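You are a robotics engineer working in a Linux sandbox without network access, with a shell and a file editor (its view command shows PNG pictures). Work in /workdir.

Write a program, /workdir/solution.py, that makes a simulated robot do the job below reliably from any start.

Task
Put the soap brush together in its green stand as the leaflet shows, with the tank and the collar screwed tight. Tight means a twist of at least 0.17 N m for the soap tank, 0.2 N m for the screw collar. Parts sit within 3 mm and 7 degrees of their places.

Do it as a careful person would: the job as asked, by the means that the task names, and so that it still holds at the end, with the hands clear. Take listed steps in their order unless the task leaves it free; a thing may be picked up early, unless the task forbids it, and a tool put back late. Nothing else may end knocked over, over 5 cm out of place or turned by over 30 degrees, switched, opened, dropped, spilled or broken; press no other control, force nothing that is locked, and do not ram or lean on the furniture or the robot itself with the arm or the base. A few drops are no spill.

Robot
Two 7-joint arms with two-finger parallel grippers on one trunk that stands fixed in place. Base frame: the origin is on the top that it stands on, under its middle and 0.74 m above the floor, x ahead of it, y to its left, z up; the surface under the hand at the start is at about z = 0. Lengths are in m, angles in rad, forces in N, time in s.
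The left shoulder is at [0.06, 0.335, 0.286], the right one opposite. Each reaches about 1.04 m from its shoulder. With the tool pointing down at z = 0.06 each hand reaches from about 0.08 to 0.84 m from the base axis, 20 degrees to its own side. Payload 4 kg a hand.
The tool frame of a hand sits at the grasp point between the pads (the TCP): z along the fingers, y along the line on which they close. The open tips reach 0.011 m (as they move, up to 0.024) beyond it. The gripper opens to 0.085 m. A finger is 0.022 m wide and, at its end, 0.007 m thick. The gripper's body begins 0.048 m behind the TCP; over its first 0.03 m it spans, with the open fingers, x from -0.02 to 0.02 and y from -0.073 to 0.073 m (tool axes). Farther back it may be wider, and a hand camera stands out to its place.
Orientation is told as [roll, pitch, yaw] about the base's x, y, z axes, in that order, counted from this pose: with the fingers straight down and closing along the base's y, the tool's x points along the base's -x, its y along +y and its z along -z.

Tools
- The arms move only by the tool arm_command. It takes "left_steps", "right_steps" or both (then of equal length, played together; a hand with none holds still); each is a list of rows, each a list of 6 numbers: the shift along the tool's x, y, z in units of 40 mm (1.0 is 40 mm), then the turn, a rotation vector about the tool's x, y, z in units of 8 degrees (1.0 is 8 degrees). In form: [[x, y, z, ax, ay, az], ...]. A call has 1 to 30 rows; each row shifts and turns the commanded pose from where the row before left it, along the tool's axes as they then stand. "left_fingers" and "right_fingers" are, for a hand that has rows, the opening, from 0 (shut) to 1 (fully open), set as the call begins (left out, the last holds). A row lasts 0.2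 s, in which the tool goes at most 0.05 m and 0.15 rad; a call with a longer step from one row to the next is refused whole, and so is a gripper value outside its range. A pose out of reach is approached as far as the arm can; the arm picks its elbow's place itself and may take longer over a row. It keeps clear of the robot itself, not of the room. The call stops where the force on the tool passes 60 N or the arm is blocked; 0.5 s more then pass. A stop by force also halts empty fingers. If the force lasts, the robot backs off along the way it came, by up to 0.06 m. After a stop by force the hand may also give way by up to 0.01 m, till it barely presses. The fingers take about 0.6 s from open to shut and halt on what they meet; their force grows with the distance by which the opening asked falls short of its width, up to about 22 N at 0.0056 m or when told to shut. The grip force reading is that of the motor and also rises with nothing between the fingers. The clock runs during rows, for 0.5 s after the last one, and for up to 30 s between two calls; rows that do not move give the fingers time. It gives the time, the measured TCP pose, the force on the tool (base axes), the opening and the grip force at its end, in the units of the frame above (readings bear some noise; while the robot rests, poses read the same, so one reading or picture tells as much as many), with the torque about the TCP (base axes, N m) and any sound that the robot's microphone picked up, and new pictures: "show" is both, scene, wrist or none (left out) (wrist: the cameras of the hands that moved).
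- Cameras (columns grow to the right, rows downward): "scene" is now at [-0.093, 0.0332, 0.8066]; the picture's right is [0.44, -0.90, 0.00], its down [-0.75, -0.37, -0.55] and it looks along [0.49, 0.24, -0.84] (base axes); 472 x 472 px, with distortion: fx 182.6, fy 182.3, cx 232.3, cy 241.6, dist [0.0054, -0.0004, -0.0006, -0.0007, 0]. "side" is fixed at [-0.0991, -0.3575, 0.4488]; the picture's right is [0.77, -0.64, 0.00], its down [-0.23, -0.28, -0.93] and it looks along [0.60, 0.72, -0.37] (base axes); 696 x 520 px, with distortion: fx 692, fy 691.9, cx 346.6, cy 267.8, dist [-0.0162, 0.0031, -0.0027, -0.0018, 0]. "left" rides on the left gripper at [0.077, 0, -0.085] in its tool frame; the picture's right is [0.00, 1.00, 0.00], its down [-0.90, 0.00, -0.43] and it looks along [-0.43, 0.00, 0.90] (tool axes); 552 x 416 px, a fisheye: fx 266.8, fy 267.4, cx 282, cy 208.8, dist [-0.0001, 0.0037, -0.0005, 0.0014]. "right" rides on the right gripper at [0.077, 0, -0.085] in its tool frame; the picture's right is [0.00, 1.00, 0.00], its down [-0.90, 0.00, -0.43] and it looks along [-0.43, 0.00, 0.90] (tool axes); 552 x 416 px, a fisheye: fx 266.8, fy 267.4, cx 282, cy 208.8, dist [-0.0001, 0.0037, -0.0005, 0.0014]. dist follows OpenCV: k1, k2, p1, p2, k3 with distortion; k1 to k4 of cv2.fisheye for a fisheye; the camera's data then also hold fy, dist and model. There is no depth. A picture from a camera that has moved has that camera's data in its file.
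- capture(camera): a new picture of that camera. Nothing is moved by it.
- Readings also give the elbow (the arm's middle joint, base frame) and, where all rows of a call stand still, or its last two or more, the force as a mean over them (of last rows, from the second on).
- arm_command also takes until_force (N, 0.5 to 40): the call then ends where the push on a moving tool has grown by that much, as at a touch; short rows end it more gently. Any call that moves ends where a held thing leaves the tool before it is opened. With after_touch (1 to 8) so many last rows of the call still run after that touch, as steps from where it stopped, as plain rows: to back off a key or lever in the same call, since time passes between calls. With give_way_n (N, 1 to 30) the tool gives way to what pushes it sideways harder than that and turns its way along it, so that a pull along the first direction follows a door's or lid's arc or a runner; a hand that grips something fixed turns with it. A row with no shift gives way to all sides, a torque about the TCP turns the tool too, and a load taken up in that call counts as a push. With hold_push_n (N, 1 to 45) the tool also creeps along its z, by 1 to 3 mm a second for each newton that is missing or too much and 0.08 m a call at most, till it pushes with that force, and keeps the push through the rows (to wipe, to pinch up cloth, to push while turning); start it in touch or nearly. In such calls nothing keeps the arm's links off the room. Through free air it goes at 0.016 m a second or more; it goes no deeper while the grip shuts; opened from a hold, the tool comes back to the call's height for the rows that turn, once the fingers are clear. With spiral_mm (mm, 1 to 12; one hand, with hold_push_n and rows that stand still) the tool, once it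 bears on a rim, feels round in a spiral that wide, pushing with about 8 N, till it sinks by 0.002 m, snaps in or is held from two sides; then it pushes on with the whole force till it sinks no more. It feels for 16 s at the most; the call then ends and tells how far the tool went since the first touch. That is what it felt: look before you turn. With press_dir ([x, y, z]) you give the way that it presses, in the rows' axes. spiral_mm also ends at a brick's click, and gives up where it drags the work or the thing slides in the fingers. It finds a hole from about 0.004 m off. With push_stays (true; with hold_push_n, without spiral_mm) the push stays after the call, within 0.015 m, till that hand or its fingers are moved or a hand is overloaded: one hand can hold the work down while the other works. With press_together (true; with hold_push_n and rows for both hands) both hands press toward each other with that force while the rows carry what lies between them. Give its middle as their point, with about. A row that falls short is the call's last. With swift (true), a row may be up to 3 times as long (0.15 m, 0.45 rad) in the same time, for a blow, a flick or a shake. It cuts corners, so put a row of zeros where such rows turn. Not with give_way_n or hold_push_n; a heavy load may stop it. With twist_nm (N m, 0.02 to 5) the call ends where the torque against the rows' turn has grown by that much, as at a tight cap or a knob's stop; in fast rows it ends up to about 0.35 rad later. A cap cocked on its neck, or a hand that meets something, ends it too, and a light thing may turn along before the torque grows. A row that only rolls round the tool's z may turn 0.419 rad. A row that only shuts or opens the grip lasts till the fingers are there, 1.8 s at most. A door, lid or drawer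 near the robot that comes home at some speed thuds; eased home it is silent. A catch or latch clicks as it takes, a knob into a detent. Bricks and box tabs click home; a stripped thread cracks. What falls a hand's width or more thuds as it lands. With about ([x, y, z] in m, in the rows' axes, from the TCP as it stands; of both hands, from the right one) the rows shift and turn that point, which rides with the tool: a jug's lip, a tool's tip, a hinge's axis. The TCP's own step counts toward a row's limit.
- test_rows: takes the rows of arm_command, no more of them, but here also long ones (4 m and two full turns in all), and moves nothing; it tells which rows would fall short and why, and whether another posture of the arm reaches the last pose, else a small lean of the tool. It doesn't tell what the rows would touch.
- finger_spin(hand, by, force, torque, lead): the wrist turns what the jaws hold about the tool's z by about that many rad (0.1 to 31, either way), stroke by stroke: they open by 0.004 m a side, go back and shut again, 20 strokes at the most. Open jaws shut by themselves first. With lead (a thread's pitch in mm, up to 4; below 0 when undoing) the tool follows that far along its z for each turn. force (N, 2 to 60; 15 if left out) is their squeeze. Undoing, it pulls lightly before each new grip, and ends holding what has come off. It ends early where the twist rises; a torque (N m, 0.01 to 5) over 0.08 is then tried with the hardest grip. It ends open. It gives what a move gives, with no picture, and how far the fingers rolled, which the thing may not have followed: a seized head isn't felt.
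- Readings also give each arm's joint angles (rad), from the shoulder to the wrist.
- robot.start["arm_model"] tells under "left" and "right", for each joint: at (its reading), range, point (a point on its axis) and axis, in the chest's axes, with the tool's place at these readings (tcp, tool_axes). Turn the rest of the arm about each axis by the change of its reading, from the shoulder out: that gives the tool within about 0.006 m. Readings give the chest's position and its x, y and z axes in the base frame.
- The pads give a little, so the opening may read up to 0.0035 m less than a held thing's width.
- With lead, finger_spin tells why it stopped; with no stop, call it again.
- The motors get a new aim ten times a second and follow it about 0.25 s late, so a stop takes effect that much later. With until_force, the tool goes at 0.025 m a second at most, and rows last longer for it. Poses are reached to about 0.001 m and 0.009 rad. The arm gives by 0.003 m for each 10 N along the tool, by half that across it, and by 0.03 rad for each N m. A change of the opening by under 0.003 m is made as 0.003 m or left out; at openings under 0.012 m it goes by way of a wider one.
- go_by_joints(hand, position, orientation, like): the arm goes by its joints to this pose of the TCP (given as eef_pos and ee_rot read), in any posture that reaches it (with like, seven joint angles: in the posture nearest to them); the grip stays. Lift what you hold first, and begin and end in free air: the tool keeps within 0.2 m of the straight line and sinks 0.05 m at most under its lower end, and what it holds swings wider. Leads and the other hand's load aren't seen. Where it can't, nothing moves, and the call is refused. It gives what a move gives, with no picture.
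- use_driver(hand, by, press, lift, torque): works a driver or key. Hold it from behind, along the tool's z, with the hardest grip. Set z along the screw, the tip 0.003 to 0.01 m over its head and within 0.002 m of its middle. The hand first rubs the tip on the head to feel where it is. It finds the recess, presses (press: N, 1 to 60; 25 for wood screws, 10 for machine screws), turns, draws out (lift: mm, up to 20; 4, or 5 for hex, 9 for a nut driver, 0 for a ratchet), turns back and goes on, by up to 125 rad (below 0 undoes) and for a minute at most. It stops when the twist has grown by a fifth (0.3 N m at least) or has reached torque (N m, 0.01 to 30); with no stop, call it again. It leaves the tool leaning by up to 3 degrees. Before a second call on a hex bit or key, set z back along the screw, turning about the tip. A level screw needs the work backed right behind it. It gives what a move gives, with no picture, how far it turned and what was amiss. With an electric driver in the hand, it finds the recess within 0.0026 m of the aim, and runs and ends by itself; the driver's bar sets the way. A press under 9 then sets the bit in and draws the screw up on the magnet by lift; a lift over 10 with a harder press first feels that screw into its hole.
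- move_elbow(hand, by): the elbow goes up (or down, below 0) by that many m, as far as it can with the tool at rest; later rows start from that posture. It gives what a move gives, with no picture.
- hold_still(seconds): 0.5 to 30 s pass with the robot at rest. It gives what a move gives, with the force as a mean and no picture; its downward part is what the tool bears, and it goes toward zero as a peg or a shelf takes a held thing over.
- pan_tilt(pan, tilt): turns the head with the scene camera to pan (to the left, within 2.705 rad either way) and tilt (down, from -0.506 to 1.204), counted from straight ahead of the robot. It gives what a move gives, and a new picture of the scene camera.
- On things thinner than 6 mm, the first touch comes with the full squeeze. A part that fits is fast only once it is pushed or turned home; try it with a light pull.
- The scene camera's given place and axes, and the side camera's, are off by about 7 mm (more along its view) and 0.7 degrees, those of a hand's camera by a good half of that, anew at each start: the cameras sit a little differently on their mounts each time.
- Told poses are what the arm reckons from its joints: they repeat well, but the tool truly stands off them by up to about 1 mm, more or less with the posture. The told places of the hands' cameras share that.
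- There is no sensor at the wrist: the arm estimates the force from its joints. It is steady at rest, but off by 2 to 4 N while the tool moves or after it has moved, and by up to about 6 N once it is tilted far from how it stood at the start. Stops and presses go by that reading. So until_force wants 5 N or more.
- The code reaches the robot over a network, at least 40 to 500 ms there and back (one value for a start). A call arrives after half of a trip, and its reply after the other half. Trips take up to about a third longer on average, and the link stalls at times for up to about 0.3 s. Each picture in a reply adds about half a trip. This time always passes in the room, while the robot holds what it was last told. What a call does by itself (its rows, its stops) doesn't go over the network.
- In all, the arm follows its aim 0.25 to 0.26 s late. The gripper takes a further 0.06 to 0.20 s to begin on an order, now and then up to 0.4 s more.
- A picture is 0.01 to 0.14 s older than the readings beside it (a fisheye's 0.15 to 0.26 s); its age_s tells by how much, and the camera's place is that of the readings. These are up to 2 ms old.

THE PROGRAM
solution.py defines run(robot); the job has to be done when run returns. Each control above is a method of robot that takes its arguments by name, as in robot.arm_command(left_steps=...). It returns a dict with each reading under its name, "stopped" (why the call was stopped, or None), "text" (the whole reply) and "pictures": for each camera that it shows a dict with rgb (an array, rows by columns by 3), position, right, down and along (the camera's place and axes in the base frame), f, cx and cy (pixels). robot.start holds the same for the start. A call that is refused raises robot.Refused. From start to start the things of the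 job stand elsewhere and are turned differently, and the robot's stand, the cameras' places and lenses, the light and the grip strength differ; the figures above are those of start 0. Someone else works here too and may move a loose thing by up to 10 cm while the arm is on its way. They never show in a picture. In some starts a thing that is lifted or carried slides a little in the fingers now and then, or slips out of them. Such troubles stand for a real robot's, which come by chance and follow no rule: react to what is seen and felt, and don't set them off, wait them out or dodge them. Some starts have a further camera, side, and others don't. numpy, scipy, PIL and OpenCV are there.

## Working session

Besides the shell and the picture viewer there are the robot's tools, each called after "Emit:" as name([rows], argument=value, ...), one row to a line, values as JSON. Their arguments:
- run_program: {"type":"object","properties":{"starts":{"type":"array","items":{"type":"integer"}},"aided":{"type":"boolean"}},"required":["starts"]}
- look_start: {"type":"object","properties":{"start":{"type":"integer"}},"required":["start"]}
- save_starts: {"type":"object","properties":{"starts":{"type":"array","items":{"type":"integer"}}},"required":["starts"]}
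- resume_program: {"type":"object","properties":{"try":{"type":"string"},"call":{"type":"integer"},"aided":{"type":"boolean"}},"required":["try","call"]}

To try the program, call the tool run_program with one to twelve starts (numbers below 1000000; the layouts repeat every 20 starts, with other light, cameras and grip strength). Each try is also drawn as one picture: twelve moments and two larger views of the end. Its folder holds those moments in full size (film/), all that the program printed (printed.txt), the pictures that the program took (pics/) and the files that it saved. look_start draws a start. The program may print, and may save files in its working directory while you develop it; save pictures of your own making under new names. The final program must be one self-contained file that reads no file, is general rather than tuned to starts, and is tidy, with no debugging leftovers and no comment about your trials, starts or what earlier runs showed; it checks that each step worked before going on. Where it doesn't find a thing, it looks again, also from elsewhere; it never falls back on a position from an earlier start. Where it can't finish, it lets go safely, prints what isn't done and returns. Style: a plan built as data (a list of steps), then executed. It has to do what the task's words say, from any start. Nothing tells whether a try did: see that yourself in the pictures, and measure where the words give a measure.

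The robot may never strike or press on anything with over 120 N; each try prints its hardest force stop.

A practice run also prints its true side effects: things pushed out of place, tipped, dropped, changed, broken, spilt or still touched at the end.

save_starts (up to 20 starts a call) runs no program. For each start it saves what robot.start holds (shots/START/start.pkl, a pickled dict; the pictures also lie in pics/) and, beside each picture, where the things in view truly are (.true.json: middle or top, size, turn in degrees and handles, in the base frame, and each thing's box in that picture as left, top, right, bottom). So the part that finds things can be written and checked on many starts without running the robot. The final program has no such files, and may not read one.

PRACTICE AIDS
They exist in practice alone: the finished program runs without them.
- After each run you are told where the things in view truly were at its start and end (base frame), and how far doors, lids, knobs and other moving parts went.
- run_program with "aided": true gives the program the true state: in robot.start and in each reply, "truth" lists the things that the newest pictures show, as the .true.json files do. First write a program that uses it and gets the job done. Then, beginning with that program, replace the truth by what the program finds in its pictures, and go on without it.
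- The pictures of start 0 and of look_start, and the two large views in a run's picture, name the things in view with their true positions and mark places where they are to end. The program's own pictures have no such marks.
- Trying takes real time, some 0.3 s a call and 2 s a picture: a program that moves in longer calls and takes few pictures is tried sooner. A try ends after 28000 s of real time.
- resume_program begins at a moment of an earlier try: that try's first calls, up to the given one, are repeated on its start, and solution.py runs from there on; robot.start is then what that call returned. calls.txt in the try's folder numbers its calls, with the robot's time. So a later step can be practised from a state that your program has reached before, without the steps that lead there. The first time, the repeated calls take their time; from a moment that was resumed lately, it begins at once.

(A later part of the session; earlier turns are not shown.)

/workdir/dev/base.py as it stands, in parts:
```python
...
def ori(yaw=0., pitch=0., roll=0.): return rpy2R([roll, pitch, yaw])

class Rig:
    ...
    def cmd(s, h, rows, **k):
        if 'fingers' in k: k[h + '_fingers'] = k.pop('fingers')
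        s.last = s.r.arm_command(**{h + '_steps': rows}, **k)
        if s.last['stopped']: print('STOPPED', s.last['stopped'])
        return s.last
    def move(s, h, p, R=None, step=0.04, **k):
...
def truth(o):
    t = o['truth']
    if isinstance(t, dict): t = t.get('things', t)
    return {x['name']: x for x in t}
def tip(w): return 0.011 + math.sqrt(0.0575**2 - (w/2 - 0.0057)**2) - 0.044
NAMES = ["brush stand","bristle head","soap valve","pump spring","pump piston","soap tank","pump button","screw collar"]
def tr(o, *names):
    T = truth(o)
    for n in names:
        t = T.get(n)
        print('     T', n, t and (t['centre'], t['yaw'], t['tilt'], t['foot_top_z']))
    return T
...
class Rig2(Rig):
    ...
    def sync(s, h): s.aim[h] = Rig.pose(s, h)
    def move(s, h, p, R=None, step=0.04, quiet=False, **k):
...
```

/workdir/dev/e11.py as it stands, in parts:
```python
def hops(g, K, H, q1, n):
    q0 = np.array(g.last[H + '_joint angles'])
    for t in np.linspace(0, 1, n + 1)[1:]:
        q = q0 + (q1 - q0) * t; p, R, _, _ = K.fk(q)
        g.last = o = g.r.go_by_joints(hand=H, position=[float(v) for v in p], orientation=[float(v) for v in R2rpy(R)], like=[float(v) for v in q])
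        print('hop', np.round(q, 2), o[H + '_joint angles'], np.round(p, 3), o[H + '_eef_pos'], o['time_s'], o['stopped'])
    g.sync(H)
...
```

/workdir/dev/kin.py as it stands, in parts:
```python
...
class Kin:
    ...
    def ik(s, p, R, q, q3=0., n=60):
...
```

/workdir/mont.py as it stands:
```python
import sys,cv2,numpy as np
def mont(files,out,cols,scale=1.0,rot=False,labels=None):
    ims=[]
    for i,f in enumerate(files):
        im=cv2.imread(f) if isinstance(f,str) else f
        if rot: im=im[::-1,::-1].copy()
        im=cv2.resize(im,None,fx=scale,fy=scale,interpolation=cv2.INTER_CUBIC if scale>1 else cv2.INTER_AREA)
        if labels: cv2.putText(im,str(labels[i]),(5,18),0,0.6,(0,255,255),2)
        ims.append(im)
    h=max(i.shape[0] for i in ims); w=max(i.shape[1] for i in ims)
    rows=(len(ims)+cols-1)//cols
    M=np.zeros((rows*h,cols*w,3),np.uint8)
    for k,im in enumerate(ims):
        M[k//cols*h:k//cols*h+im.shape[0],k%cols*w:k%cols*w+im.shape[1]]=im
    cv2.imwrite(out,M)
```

```bash
cd /workdir && python - <<'EOF'
s=open('dev/e11.py').read()
open('dev/hops.py','w').write(s[:s.index('def run')])
EOF
cat > dev/e16.py <<'EOF'
def run(robot):
    g = Rig2(robot); h = 'left'; H = 'right'
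    c = np.array([0.365, 0.1355]); a = math.radians(55)
    o = g.cmd(h, [[0]*6]*2, fingers=0.85); g.sync(h)
    g.move(h, [c[0], c[1], 0.2], ori(a - math.pi))
    g.move(h, [c[0], c[1] + 0.1, 0.25], ori(a - math.pi))
    o = g.cmd(H, [[0]*6]*2, fingers=1.); g.sync(H)
    p, Rh = g.aim[H]
    g.move(H, p - 0.02 * Rh[:, 2] + [0, 0, 0.01]); g.move(H, p + [0, 0, 0.16])
    st = pickle.load(open('/workdir/shots/3/start.pkl', 'rb')); K = Kin(st, H)
    q1, e = K.ik(np.array([0.3, -0.4, 0.3]), ori(math.pi), [0, 0, 0, 2, 0, 1.2, 0])
    hops(g, K, H, q1, 4)
    R = ori(2.6); T = {}
    g.move(h, [0.42, 0.1, 0.2], R)
    g.last = o = robot.move_elbow(hand=h, by=0.2)
    def pick(n, w, tipz, op, c):
        o = g.move(h, [c[0], c[1], 0.17], R, show='wrist', fingers=op)
        T.update(truth(o)); c = T[n]['centre']
        o = g.move(h, [c[0], c[1], 0.085], R, show='wrist')
        g.move(h, np.array([c[0], c[1], tipz + tip(w)]), R, step=0.02)
        o = g.cmd(h, [[0]*6]*2, fingers=0., show='wrist')
        print('GRIP', n, o[h+'_width'], o[h+'_finger_force']); tr(o, n)
        o = g.move(h, [c[0], c[1], 0.17], R, show='wrist'); tr(o, n)
    def place(n, z0, depth, op, rel=True, N=4):
        o = g.move(h, [c[0], c[1], 0.17], R, show='wrist'); T.update(tr(o, n, 'soap tank')); d = T['soap tank']['centre']
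        o = g.move(h, np.array([d[0], d[1], z0]), R, step=0.02, show='wrist'); tr(o, n)
        for i in range(N):
            o = g.move(h, [d[0], d[1], z0 - depth*(i+1)/N], R, step=0.002, until_force=6, show='wrist'); tr(o, n, 'pump piston')
            if o['stopped']: break
        if rel:
            o = g.cmd(h, [[0]*6]*2, fingers=op, show='wrist'); tr(o, n)
            o = g.move(h, [d[0], d[1], 0.17], R, show='wrist'); T.update(tr(o, *NAMES))
    pick('pump button', 0.022, 0.007, 0.65, [0.443, -0.129])
    place('pump button', 0.007 + tip(0.022) + 0.10, 0.024, 0.5, N=8)
    robot.capture(camera='side')
    pick('screw collar', 0.044, 0.003, 0.85, [0.491, 0.196])
    place('screw collar', 0.003 + tip(0.044) + 0.115, 0.045, 0.85, rel=False, N=9)
    robot.capture(camera='side')
    o = g.cmd(h, [[0]*6]*2)
EOF
cat dev/base.py dev/kin.py dev/hops.py dev/e16.py > solution.py
```

```text
(no output)
```

Emit:
resume_program(try="016_start3", call=188, aided=true)

```text
start 3: the program ran to its end; ended at 374 s after 44 calls; force stops 0; side effects: sb collar is still touched; picture: runs/018_start3/film.png
truly, at the start (base frame, m): brush stand middle [0.364, 0.137, 0.011], turned 129.0 degrees; bristle head middle [0.482, 0.302, 0.019], turned 69.0 degrees; soap valve middle [0.367, 0.303, 0.013], turned -83.0 degrees; pump spring middle [0.269, 0.08, 0.013], turned -114.0 degrees; pump piston middle [0.243, 0.19, 0.014], turned -60.0 degrees; pump button middle [0.443, -0.129, 0.01], turned -62.0 degrees; soap tank middle [0.271, 0.006, 0.026], turned 73.0 degrees; screw collar middle [0.491, 0.196, 0.007], turned 78.0 degrees; caddy divider middle [0.328, -0.193, 0.081], turned 0.0 degrees; olive slice middle [0.411, 0.51, 0.021], turned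 -90.0 degrees; salami slice middle [0.329, 0.51, 0.021], turned -90.0 degrees; serving board middle [0.429, 0.51, 0.005], turned -90.0 degrees; leaflet middle [0.637, 0.11, 0.133], turned -90.0 degrees; plate hoop middle [0.328, -0.223, 0.052], turned -90.0 degrees; garlic dip middle [0.494, 0.545, 0.024], turned -90.0 degrees; pesto dip middle [0.534, 0.475, 0.024], turned -90.0 degrees
truly, at the end (base frame, m): brush stand middle [0.365, 0.136, 0.011], turned 128.0 degrees; bristle head middle [0.366, 0.136, 0.025], turned 68.0 degrees; soap valve middle [0.367, 0.136, 0.047], turned -92.0 degrees; pump spring middle [0.367, 0.136, 0.063], turned -120.0 degrees; pump piston middle [0.367, 0.135, 0.08], turned -68.0 degrees; pump button middle [0.367, 0.135, 0.096], turned -61.0 degrees; soap tank middle [0.366, 0.136, 0.06], turned 59.0 degrees; screw collar middle [0.366, 0.136, 0.091], turned 78.0 degrees; plate hoop middle [0.328, -0.373, 0.052], turned -90.0 degrees; plate hoop middle [0.328, -0.343, 0.052], turned -90.0 degrees; plate hoop middle [0.328, -0.313, 0.052], turned -90.0 degrees; plate hoop middle [0.328, -0.283, 0.052], turned -90.0 degrees; leaflet middle [0.637, 0.11, 0.133], turned -90.0 degrees; plate hoop middle [0.328, -0.253, 0.052], turned -90.0 degrees; plate hoop middle [0.328, -0.223, 0.052], turned -90.0 degrees; caddy divider middle [0.328, -0.193, 0.081], turned 0.0 degrees
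777, 0.255]
     T screw collar ([0.366, 0.136, 0.122], 78.0, 0, [0.114, 0.129])
move left [0.365  0.136  0.1351] err [-0.3  0.1 -0.3] [0.003 0.001 0.002] F [0.3, -0.8, 0.5] T [0.07, 0.31, 0.21] w 0.0439 t 364.1 q [0.953, 0.393, 0.51, 2.054, -0.271, 0.761, 0.262]
     T screw collar ([0.366, 0.136, 0.117], 78.0, 0, [0.11, 0.124])
     T pump piston ([0.366, 0.136, 0.08], -73.0, 0, [0.066, 0.094])
move left [0.365  0.136  0.1301] err [-0.2  0.5 -0.4] [0.004 0.002 0.004] F [0.4, -0.3, 1.3] T [0.02, 0.26, 0.13] w 0.0439 t 365.4 q [0.946, 0.401, 0.503, 2.061, -0.279, 0.745, 0.269]
     T screw collar ([0.366, 0.136, 0.112], 78.0, 0, [0.105, 0.119])
     T pump piston ([0.366, 0.136, 0.08], -73.0, 0, [0.066, 0.094])
move left [0.365  0.136  0.1251] err [-0.1  0.9 -0.6] [0.004 0.002 0.004] F [0.6, -0.6, -0.5] T [0.05, 0.28, 0.12] w 0.0439 t 366.8 q [0.939, 0.414, 0.496, 2.068, -0.288, 0.73, 0.278]
     T screw collar ([0.366, 0.136, 0.106], 78.0, 0, [0.099, 0.113])
     T pump piston ([0.366, 0.136, 0.08], -73.0, 0, [0.066, 0.094])
move left [0.365  0.136  0.1201] err [-0.9  0.1 -0.5] [0.003 0.001 0.002] F [-0.3, -0.2, 0.4] T [0.08, 0.07, 0.19] w 0.0439 t 368.1 q [0.935, 0.422, 0.489, 2.075, -0.297, 0.714, 0.283]
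     T screw collar ([0.366, 0.135, 0.102], 78.0, 0, [0.094, 0.109])
     T pump piston ([0.366, 0.136, 0.08], -73.0, 0, [0.066, 0.094])
move left [0.365  0.136  0.1151] err [-0.4  0.7 -1. ] [0.003 0.001 0.002] F [0.5, 0.1, 1.3] T [0.02, 0.34, 0.13] w 0.0439 t 369.4 q [0.927, 0.433, 0.482, 2.08, -0.305, 0.696, 0.293]
     T screw collar ([0.366, 0.136, 0.096], 78.0, 0, [0.089, 0.103])
     T pump piston ([0.366, 0.136, 0.08], -73.0, 0, [0.066, 0.094])
move left [0.365  0.136  0.1101] err [-0.5  0.4 -1.2] [0.004 0.002 0.004] F [1.0, 0.4, 0.2] T [-0.08, 0.35, 0.22] w 0.0439 t 370.7 q [0.92, 0.445, 0.473, 2.086, -0.314, 0.681, 0.3]
     T screw collar ([0.366, 0.136, 0.091], 78.0, 0, [0.084, 0.098])
     T pump piston ([0.367, 0.136, 0.08], -68.0, 0, [0.066, 0.094])
STOPPED stopped in row 3 (left hand): the force on the tool changed by as much as was asked; the commanded pose now lies on the row's line, as far along as the tool got
  SHORT []
move left [0.365  0.136  0.1051] err [-0.2  0.1  3.7] [0.003 0.001 0.002] F [0.0, 0.7, 1.9] T [-0.06, 0.27, 0.18] w 0.0439 t 372.1 q [0.918, 0.445, 0.471, 2.086, -0.314, 0.681, 0.3]
     T screw collar ([0.366, 0.136, 0.091], 78.0, 0, [0.084, 0.098])
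     T pump piston ([0.367, 0.135, 0.08], -68.0, 0, [0.066, 0.094])
```

```bash
cd /workdir && cat runs/018_start3/printed.txt | cut -c1-170;  ls runs/018_start3/pics | grep png | tr '\n' ' '; tail -2 runs/018_start3/calls.txt
```

```text
move left [0.365  0.1355 0.2   ] err [ 0.8  0.8 -0.1] [-0.004  0.001  0.009] F [0.9, 1.7, 0.0] T [-0.12, 0.46, 0.08] w 0.0723 t 310.8 q [1.401, 0.401, 1.134, 1.965, -0.42
move left [0.365  0.2355 0.25  ] err [-0.3  0.5  0.4] [-0.007  0.002  0.009] F [-2.2, -1.6, 0.7] T [0.29, -0.33, 0.13] w 0.0723 t 312.0 q [1.401, 0.18, 1.297, 1.983, -0.1
move right [0.3527 0.1177 0.0601] err [-0.5 -0.3 -0.4] [0. 0. 0.] F [3.8, -3.2, -2.3] T [0.63, 0.05, 0.57] w 0.0851 t 314.3 q [1.016, 1.143, -0.01, 2.442, -0.061, -1.628,
move right [0.3633 0.1329 0.2026] err [-0.5 -0.5 -0.2] [0. 0. 0.] F [3.6, -4.1, -2.6] T [0.52, -0.01, 0.59] w 0.0851 t 315.7 q [0.995, 0.606, -0.035, 2.45, -0.075, -1.1, 
hop [ 0.67  0.42 -0.03  2.34 -0.06 -0.51  0.09] [0.682, 0.424, -0.009, 2.337, -0.03, -0.511, 0.066] [0.47  0.006 0.182] [0.4709, 0.0058, 0.1828] 318.3 None
hop [ 0.35  0.24 -0.02  2.22 -0.04  0.08  0.16] [0.321, 0.244, -0.051, 2.224, 0.012, 0.079, 0.108] [ 0.498 -0.157  0.192] [0.4978, -0.1571, 0.1923] 320.8 None
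hop [ 0.03  0.06 -0.01  2.11 -0.02  0.68  0.22] [0.072, 0.061, 0.035, 2.11, -0.026, 0.672, 0.23] [ 0.436 -0.31   0.232] [0.4357, -0.31, 0.2318] 323.4 None
hop [-0.29 -0.12  0.    1.99  0.    1.27  0.29] [-0.253, -0.119, 0.028, 1.993, 0.007, 1.269, 0.276] [ 0.3 -0.4  0.3] [0.2996, -0.3998, 0.3001] 325.9 None
move left [0.42 0.1  0.2 ] err [ 0.4  0.1 -0.5] [-0.001  0.005 -0.001] F [-2.2, -2.1, 0.8] T [0.47, -0.26, 0.13] w 0.0723 t 328.9 q [1.056, 0.449, 0.703, 1.751, -0.328, 1
move left [ 0.443 -0.129  0.17 ] err [2.9 1.5 0.8] [-0.002  0.004  0.002] F [-0.2, 0.6, 0.0] T [-0.14, 0.12, -0.06] w 0.0551 t 332.8 q [1.082, 0.819, 0.466, 1.114, -0.353
move left [ 0.443 -0.129  0.085] err [1.7 1.6 1.1] [-0.004  0.005  0.002] F [0.5, -1.0, -1.4] T [0.23, 0.16, 0.07] w 0.0551 t 334.2 q [1.073, 0.908, 0.424, 1.22, -0.379, 
move left [ 0.443  -0.129   0.0313] err [1.8 1.2 0.6] [-0.004  0.005  0.002] F [-1.6, 0.2, 1.5] T [0.1, 0.17, 0.16] w 0.0551 t 335.5 q [1.061, 0.979, 0.393, 1.255, -0.398
GRIP pump button 0.0145 42.5
     T pump button ([0.444, -0.128, 0.01], -63.0, 0, [0.0, 0.02])
move left [ 0.443 -0.129  0.17 ] err [2.6 1.1 0.4] [-0.002  0.004  0.002] F [-1.0, 0.6, -0.4] T [-0.13, 0.11, 0.04] w 0.0145 t 339.2 q [1.073, 0.819, 0.447, 1.11, -0.339,
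     T pump button ([0.445, -0.128, 0.149], -63.0, 0, [0.138, 0.159])
move left [0.365  0.1355 0.17  ] err [ 0.7 -0.1  0.8] [-0.004  0.005  0.004] F [-0.4, -1.2, 0.1] T [0.39, 0.02, -0.05] w 0.0145 t 341.4 q [0.984, 0.326, 0.543, 2.0, -0.22
     T pump button ([0.365, 0.136, 0.148], -64.0, 0, [0.137, 0.158])
     T soap tank ([0.365, 0.136, 0.06], 59.0, 0, [0.034, 0.086])
move left [0.365  0.136  0.1313] err [ 1.  -0.3  0.3] [-0.004  0.005  0.004] F [-1.1, -1.2, 0.7] T [0.19, -0.06, 0.02] w 0.0145 t 342.5 q [0.939, 0.4, 0.501, 2.056, -0.28
     T pump button ([0.365, 0.136, 0.109], -64.0, 0, [0.099, 0.119])
move left [0.365  0.136  0.1283] err [ 0.3 -0.2  0.1] [-0.004  0.005  0.002] F [0.2, -0.8, 0.7] T [0.17, 0.18, 0.22] w 0.0139 t 343.7 q [0.937, 0.407, 0.497, 2.061, -0.28
     T pump button ([0.365, 0.136, 0.105], -64.0, 0, [0.095, 0.115])
     T pump piston ([0.366, 0.136, 0.08], -73.0, 0, [0.066, 0.094])
move left [0.365  0.136  0.1253] err [ 0.8 -0.4  1. ] [-0.002  0.004  0.002] F [0.7, -0.5, 2.9] T [0.1, 0.26, 0.22] w 0.0149 t 344.9 q [0.934, 0.41, 0.494, 2.063, -0.291,
     T pump button ([0.365, 0.136, 0.103], -64.0, 0, [0.093, 0.113])
     T pump piston ([0.366, 0.136, 0.08], -73.0, 0, [0.066, 0.094])
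move left [0.365  0.136  0.1223] err [ 1.1 -0.4  2.3] [-0.005  0.003  0.002] F [-0.7, -1.1, 5.0] T [0.16, 0.03, 0.23] w 0.0185 t 346.0 q [0.932, 0.414, 0.492, 2.066, -0.2
     T pump button ([0.366, 0.136, 0.102], -64.0, 0, [0.092, 0.112])
     T pump piston ([0.366, 0.136, 0.08], -73.0, 0, [0.066, 0.094])
move left [0.365  0.136  0.1193] err [ 0.7 -0.3  0.3] [-0.004  0.005  0.002] F [0.2, -0.8, -0.2] T [0.23, 0.08, 0.19] w 0.0224 t 347.1 q [0.925, 0.424, 0.485, 2.072, -0.3
     T pump button ([0.365, 0.136, 0.097], -64.0, 0, [0.087, 0.107])
     T pump piston ([0.365, 0.136, 0.08], -73.0, 0, [0.066, 0.094])
move left [0.365  0.136  0.1163] err [ 1.1 -0.5  2.4] [-0.005  0.003  0.002] F [-1.1, -1.0, 4.3] T [0.07, 0.05, 0.25] w 0.0224 t 348.2 q [0.922, 0.424, 0.483, 2.073, -0.3
     T pump button ([0.366, 0.136, 0.096], -64.0, 0, [0.086, 0.106])
     T pump piston ([0.366, 0.136, 0.08], -73.0, 0, [0.066, 0.094])
STOPPED stopped in row 2 (left hand): the force on the tool changed by as much as was asked; the commanded pose now lies on the row's line, as far along as the tool got
  SHORT []
move left [0.365  0.136  0.1133] err [ 1.2 -0.8  5.5] [-0.004  0.005  0.002] F [-0.9, -0.6, 1.1] T [0.11, 0.02, 0.22] w 0.0224 t 349.5 q [0.923, 0.426, 0.482, 2.07, -0.30
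     T pump button ([0.366, 0.136, 0.096], -64.0, 0, [0.086, 0.106])
     T pump piston ([0.366, 0.136, 0.08], -73.0, 0, [0.066, 0.094])
     T pump button ([0.365, 0.137, 0.096], -64.0, 0, [0.086, 0.106])
move left [0.365 0.136 0.17 ] err [-0.7  0.9  0.4] [ 0.002 -0.001  0.002] F [0.0, -1.8, -1.4] T [0.38, -0.04, -0.14] w 0.0422 t 352.1 q [0.976, 0.319, 0.524, 2.007, -0.20
     T brush stand ([0.365, 0.136, 0.011], 128.0, 0, [0.0, 0.022])
     T bristle head ([0.365, 0.136, 0.025], 68.0, 0, [0.006, 0.044])
     T soap valve ([0.365, 0.136, 0.047], -91.0, 0, [0.034, 0.059])
     T pump spring ([0.365, 0.136, 0.063], -122.0, 0, [0.05, 0.076])
     T pump piston ([0.366, 0.136, 0.08], -73.0, 0, [0.066, 0.094])
     T soap tank ([0.365, 0.136, 0.06], 59.0, 0, [0.034, 0.086])
     T pump button ([0.365, 0.137, 0.096], -64.0, 0, [0.086, 0.106])
     T screw collar ([0.491, 0.196, 0.007], 78.0, 0, [0.0, 0.014])
move left [0.491 0.196 0.17 ] err [-0.3  1.6  0. ] [0.003 0.004 0.002] F [-1.8, 1.4, 0.6] T [-0.14, -0.03, 0.07] w 0.0723 t 353.9 q [0.656, 0.51, 0.531, 1.714, -0.297, 1.
move left [0.491 0.196 0.085] err [-0.7  1.5  0.3] [0.003 0.002 0.002] F [-0.2, -0.7, 1.1] T [0.29, 0.12, 0.16] w 0.0723 t 355.1 q [0.599, 0.641, 0.45, 1.813, -0.377, 0.7
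move left [0.491  0.196  0.0251] err [-0.4  1.  -0.2] [0.003 0.002 0.004] F [-1.5, 0.8, 0.4] T [-0.08, -0.05, 0.18] w 0.0723 t 356.5 q [0.56, 0.756, 0.394, 1.848, -0.459,
GRIP screw collar 0.0439 42.6
     T screw collar ([0.492, 0.196, 0.007], 78.0, 0, [0.0, 0.014])
move left [0.491 0.196 0.17 ] err [-0.5  0.5  0.6] [0.003 0.001 0.002] F [-0.9, -1.2, 1.0] T [0.31, 0.14, 0.05] w 0.0439 t 360.1 q [0.66, 0.508, 0.531, 1.717, -0.295, 1.0
     T screw collar ([0.492, 0.196, 0.153], 78.0, 0, [0.146, 0.16])
move left [0.365  0.1355 0.17  ] err [-1.1  0.4 -0.1] [ 0.003 -0.002  0.002] F [-0.3, 0.3, -0.3] T [0.08, 0.26, -0.01] w 0.0439 t 361.6 q [0.969, 0.319, 0.51, 2.005, -0.1
     T screw collar ([0.366, 0.135, 0.152], 78.0, 0, [0.145, 0.159])
     T soap tank ([0.365, 0.136, 0.06], 59.0, 0, [0.034, 0.086])
move left [0.365  0.136  0.1401] err [-0.2  0.6 -0.4] [0.003 0.001 0.002] F [0.0, 0.4, 0.0] T [-0.03, 0.29, 0.14] w 0.0439 t 362.8 q [0.958, 0.382, 0.515, 2.049, -0.264, 
     T screw collar ([0.366, 0.136, 0.122], 78.0, 0, [0.114, 0.129])
move left [0.365  0.136  0.1351] err [-0.3  0.1 -0.3] [0.003 0.001 0.002] F [0.3, -0.8, 0.5] T [0.07, 0.31, 0.21] w 0.0439 t 364.1 q [0.953, 0.393, 0.51, 2.054, -0.271, 0
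     T screw collar ([0.366, 0.136, 0.117], 78.0, 0, [0.11, 0.124])
     T pump piston ([0.366, 0.136, 0.08], -73.0, 0, [0.066, 0.094])
move left [0.365  0.136  0.1301] err [-0.2  0.5 -0.4] [0.004 0.002 0.004] F [0.4, -0.3, 1.3] T [0.02, 0.26, 0.13] w 0.0439 t 365.4 q [0.946, 0.401, 0.503, 2.061, -0.279, 
     T screw collar ([0.366, 0.136, 0.112], 78.0, 0, [0.105, 0.119])
     T pump piston ([0.366, 0.136, 0.08], -73.0, 0, [0.066, 0.094])
move left [0.365  0.136  0.1251] err [-0.1  0.9 -0.6] [0.004 0.002 0.004] F [0.6, -0.6, -0.5] T [0.05, 0.28, 0.12] w 0.0439 t 366.8 q [0.939, 0.414, 0.496, 2.068, -0.288,
     T screw collar ([0.366, 0.136, 0.106], 78.0, 0, [0.099, 0.113])
     T pump piston ([0.366, 0.136, 0.08], -73.0, 0, [0.066, 0.094])
move left [0.365  0.136  0.1201] err [-0.9  0.1 -0.5] [0.003 0.001 0.002] F [-0.3, -0.2, 0.4] T [0.08, 0.07, 0.19] w 0.0439 t 368.1 q [0.935, 0.422, 0.489, 2.075, -0.297,
     T screw collar ([0.366, 0.135, 0.102], 78.0, 0, [0.094, 0.109])
     T pump piston ([0.366, 0.136, 0.08], -73.0, 0, [0.066, 0.094])
move left [0.365  0.136  0.1151] err [-0.4  0.7 -1. ] [0.003 0.001 0.002] F [0.5, 0.1, 1.3] T [0.02, 0.34, 0.13] w 0.0439 t 369.4 q [0.927, 0.433, 0.482, 2.08, -0.305, 0.
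     T screw collar ([0.366, 0.136, 0.096], 78.0, 0, [0.089, 0.103])
     T pump piston ([0.366, 0.136, 0.08], -73.0, 0, [0.066, 0.094])
move left [0.365  0.136  0.1101] err [-0.5  0.4 -1.2] [0.004 0.002 0.004] F [1.0, 0.4, 0.2] T [-0.08, 0.35, 0.22] w 0.0439 t 370.7 q [0.92, 0.445, 0.473, 2.086, -0.314, 0
     T screw collar ([0.366, 0.136, 0.091], 78.0, 0, [0.084, 0.098])
     T pump piston ([0.367, 0.136, 0.08], -68.0, 0, [0.066, 0.094])
STOPPED stopped in row 3 (left hand): the force on the tool changed by as much as was asked; the commanded pose now lies on the row's line, as far along as the tool got
  SHORT []
move left [0.365  0.136  0.1051] err [-0.2  0.1  3.7] [0.003 0.001 0.002] F [0.0, 0.7, 1.9] T [-0.06, 0.27, 0.18] w 0.0439 t 372.1 q [0.918, 0.445, 0.471, 2.086, -0.314, 
     T screw collar ([0.366, 0.136, 0.091], 78.0, 0, [0.084, 0.098])
     T pump piston ([0.367, 0.135, 0.08], -68.0, 0, [0.066, 0.094])
249_left.png 250_left.png 252_left.png 253_left.png 254_left.png 256_left.png 257_left.png 258_left.png 259_left.png 260_left.png 261_left.png 262_left.png 263_left.png 264_left.png 265_side.png 266_left.png 267_left.png 269_left.png 270_left.png 272_left.png 273_left.png 274_left.png 275_left.png 276_left.png 277_left.png 278_left.png 279_left.png 280_left.png 281_side.png 231 372.4 s capture
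232 373.4 s arm_command
```

```bash
cd /workdir && python -c "
from mont import mont
import cv2
P='runs/018_start3/pics/'
L=[249,250,252,253,256,259,262,263,264,266,269,272,275,280]
ims=[cv2.imread(P+'%d_left.png'%i)[130:380,150:410] for i in L]
ims+= [cv2.imread(P+'265_side.png')[220:470,160:420],cv2.imread(P+'281_side.png')[220:470,160:420]]
mont(ims,'v/a.png',4,1.4,labels=L+[265,281])"
```

```text
(no output)
```

View /workdir/v/a.png

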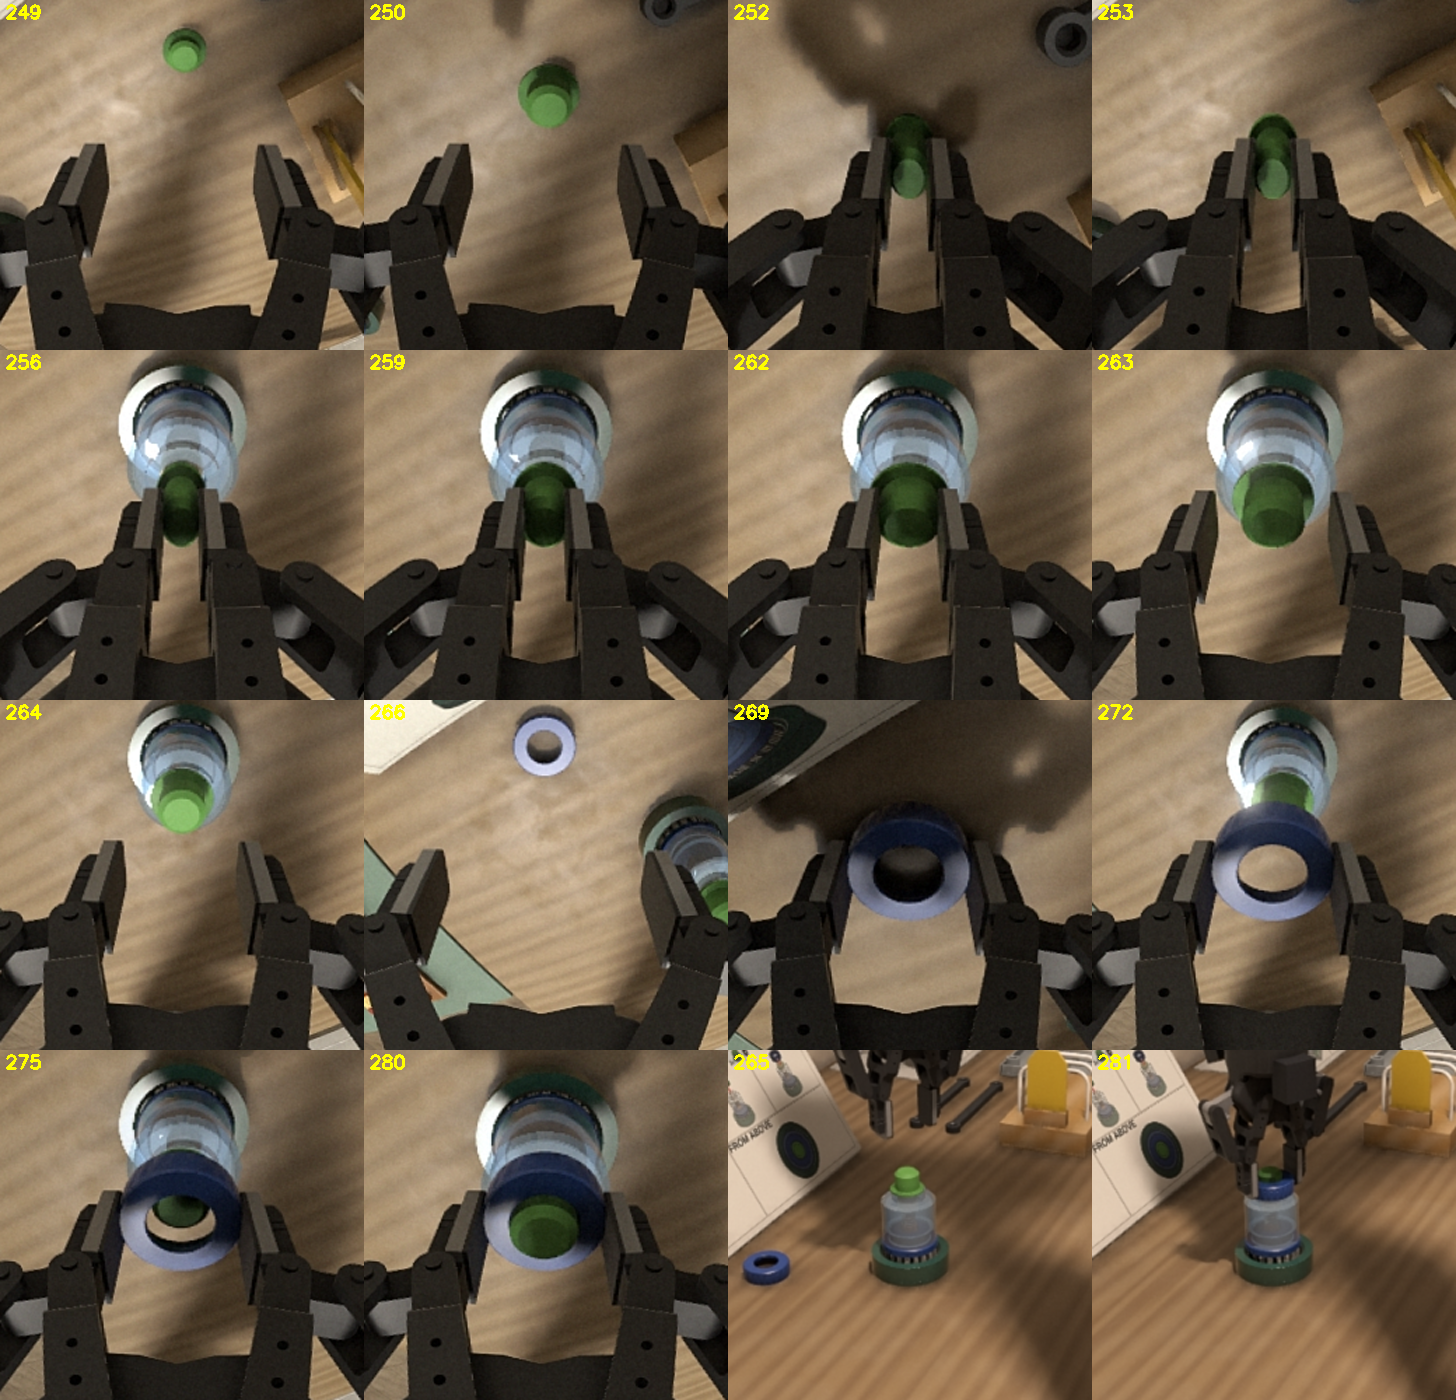

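```bash
cd /workdir && cat > dev/e17.py <<'EOF'
def run(robot):
    g = Rig2(robot); h = 'left'
    def look(o, tag='', h='left'):
        T = truth(o)
        print(tag, o[h+'_eef_pos'], o[h+'_ee_rot'], 'F', o[h+'_wrist_force'], 'T', o[h+'_torque'][2], o[h+'_width'], o[h+'_joint angles'][2], o[h+'_joint angles'][6], [(n[-5:], T[n]['foot_top_z'][0], T[n]['yaw']) for n in ('brush stand', 'bristle head', 'soap tank', 'screw collar', 'pump button') if n in T], [l for l in o['text'].split('\n') if not l.startswith(('left', 'right_', 'chest', 'head', 'time'))])
    c = np.array([0.365, 0.136])
    for stroke in range(6):
        o = g.cmd(h, [[0]*6]*3, hold_push_n=12); look(o, 'press')
        for k in range(3):
            o = g.cmd(h, [[0,0,0,0,0,2]]*3 + [[0]*6]*1, hold_push_n=12); look(o, 'turn')
        z = o[h+'_eef_pos'][2]
        o = g.cmd(h, [[0,0,-0.09,0,0,0]]); look(o, 'ease')
        o = g.cmd(h, [[0]*6]*2, fingers=0.7); look(o, 'open')
        o = g.cmd(h, [[0,0,0,0,0,-2.4]]*7+[[0,0,0,0,0,-1.2]]); look(o, 'back')
        g.last = o = robot.move_elbow(hand=h, by=0.1); look(o, 'elbow')
        g.sync(h)
        g.move(h, [c[0], c[1], z], ori(2.6), quiet=True)
        o = g.cmd(h, [[0]*6]*2, fingers=0.); look(o, 'shut')
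EOF
cat dev/base.py dev/kin.py dev/e17.py > solution.py
```

```text
(no output)
```

Emit:
resume_program(try="018_start3", call=232, aided=true)

```text
start 3: the program ran to its end; ended at 480 s after 60 calls; force stops 0; side effects: sb collar is still touched; picture: runs/019_start3/film.png
truly, at the start (base frame, m): brush stand middle [0.364, 0.137, 0.011], turned 129.0 degrees; bristle head middle [0.482, 0.302, 0.019], turned 69.0 degrees; soap valve middle [0.367, 0.303, 0.013], turned -83.0 degrees; pump spring middle [0.269, 0.08, 0.013], turned -114.0 degrees; pump piston middle [0.243, 0.19, 0.014], turned -60.0 degrees; pump button middle [0.443, -0.129, 0.01], turned -62.0 degrees; soap tank middle [0.271, 0.006, 0.026], turned 73.0 degrees; screw collar middle [0.491, 0.196, 0.007], turned 78.0 degrees; caddy divider middle [0.328, -0.193, 0.081], turned 0.0 degrees; olive slice middle [0.411, 0.51, 0.021], turned -90.0 degrees; salami slice middle [0.329, 0.51, 0.021], turned -90.0 degrees; serving board middle [0.429, 0.51, 0.005], turned -90.0 degrees; leaflet middle [0.637, 0.11, 0.133], turned -90.0 degrees; plate hoop middle [0.328, -0.223, 0.052], turned -90.0 degrees; garlic dip middle [0.494, 0.545, 0.024], turned -90.0 degrees; pesto dip middle [0.534, 0.475, 0.024], turned -90.0 degrees
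truly, at the end (base frame, m): brush stand middle [0.366, 0.135, 0.011], turned 124.0 degrees; bristle head middle [0.365, 0.135, 0.025], turned -70.0 degrees; soap valve middle [0.365, 0.135, 0.047], turned 130.0 degrees; pump spring middle [0.365, 0.135, 0.063], turned 100.0 degrees; pump piston middle [0.365, 0.136, 0.08], turned 150.0 degrees; pump button middle [0.366, 0.135, 0.096], turned 160.0 degrees; soap tank middle [0.365, 0.136, 0.06], turned -79.0 degrees; screw collar middle [0.365, 0.136, 0.086], turned -66.0 degrees; plate hoop middle [0.328, -0.373, 0.052], turned -90.0 degrees; plate hoop middle [0.328, -0.343, 0.052], turned -90.0 degrees; plate hoop middle [0.328, -0.313, 0.052], turned -90.0 degrees; leaflet middle [0.637, 0.11, 0.133], turned -90.0 degrees; plate hoop middle [0.328, -0.283, 0.052], turned -90.0 degrees; plate hoop middle [0.328, -0.253, 0.052], turned -90.0 degrees; plate hoop middle [0.328, -0.223, 0.052], turned -90.0 degrees; caddy divider middle [0.328, -0.193, 0.081], turned 0.0 degrees
, 0.079, 78.0), ('utton', 0.086, -71.0)] []
elbow [0.365, 0.1356, 0.103] [-0.005, 0.0, 2.602] F [-0.7, -1.1, 1.2] T -0.03 0.0597 0.284 0.173 [('stand', 0.0, 127.0), (' head', 0.006, 59.0), (' tank', 0.034, 50.0), ('ollar', 0.079, 78.0), ('utton', 0.086, -71.0)] []
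shut [0.365, 0.1366, 0.1053] [0.003, -0.002, 2.604] F [-0.8, -0.3, 0.2] T 0.14 0.0439 0.281 0.183 [('stand', 0.0, 127.0), (' head', 0.006, 59.0), (' tank', 0.034, 50.0), ('ollar', 0.079, 78.0), ('utton', 0.086, -71.0)] []
press [0.3655, 0.136, 0.1047] [0.002, 0.002, 2.602] F [-2.5, 0.3, 13.0] T 0.13 0.0439 0.281 0.182 [('stand', 0.0, 127.0), (' head', 0.006, 59.0), (' tank', 0.034, 50.0), ('ollar', 0.078, 78.0), ('utton', 0.086, -71.0)] []
turn [0.3667, 0.1361, 0.1047] [-0.009, 0.005, 1.768] F [-0.2, 1.2, 10.0] T -0.07 0.0439 0.031 0.829 [('stand', 0.0, 126.0), (' head', 0.006, 26.0), (' tank', 0.034, 17.0), ('ollar', 0.078, 30.0), ('utton', 0.086, -104.0)] []
turn [0.3679, 0.135, 0.1046] [-0.011, 0.002, 0.926] F [2.0, 1.1, 13.8] T 0.13 0.0439 -0.227 1.492 [('stand', 0.0, 124.0), (' head', 0.006, -22.0), (' tank', 0.034, -31.0), ('ollar', 0.078, -18.0), ('utton', 0.086, -152.0)] []
turn [0.3676, 0.1337, 0.1047] [-0.009, -0.004, 0.091] F [3.3, -0.5, 12.5] T 0.14 0.0439 -0.48 2.135 [('stand', 0.0, 124.0), (' head', 0.006, -70.0), (' tank', 0.034, -79.0), ('ollar', 0.078, -66.0), ('utton', 0.086, 160.0)] []
ease [0.3662, 0.135, 0.1047] [-0.011, 0.0, 0.089] F [3.5, -0.6, 3.5] T 0.04 0.0439 -0.485 2.142 [('stand', 0.0, 124.0), (' head', 0.006, -70.0), (' tank', 0.034, -79.0), ('ollar', 0.079, -66.0), ('utton', 0.086, 160.0)] []
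open [0.3661, 0.1349, 0.1048] [-0.009, 0.0, 0.087] F [1.8, 0.1, -0.2] T 0.0 0.0597 -0.485 2.14 [('stand', 0.0, 124.0), (' head', 0.006, -70.0), (' tank', 0.034, -79.0), ('ollar', 0.079, -66.0), ('utton', 0.086, 160.0)] []
back [0.365, 0.136, 0.102] [-0.002, 0.0, 2.597] F [0.5, -0.2, 0.7] T 0.06 0.0597 1.267 0.92 [('stand', 0.0, 124.0), (' head', 0.006, -70.0), (' tank', 0.034, -79.0), ('ollar', 0.079, -66.0), ('utton', 0.086, 160.0)] []
elbow [0.3652, 0.1363, 0.1024] [0.0, -0.002, 2.597] F [1.0, -0.4, 1.8] T -0.05 0.0597 0.367 0.25 [('stand', 0.0, 124.0), (' head', 0.006, -70.0), (' tank', 0.034, -79.0), ('ollar', 0.079, -66.0), ('utton', 0.086, 160.0)] []
shut [0.3651, 0.1358, 0.1052] [-0.002, -0.002, 2.604] F [0.9, -0.6, 2.8] T 0.0 0.0432 0.372 0.237 [('stand', 0.0, 124.0), (' head', 0.006, -70.0), (' tank', 0.034, -79.0), ('ollar', 0.079, -66.0), ('utton', 0.086, 160.0)] []
```

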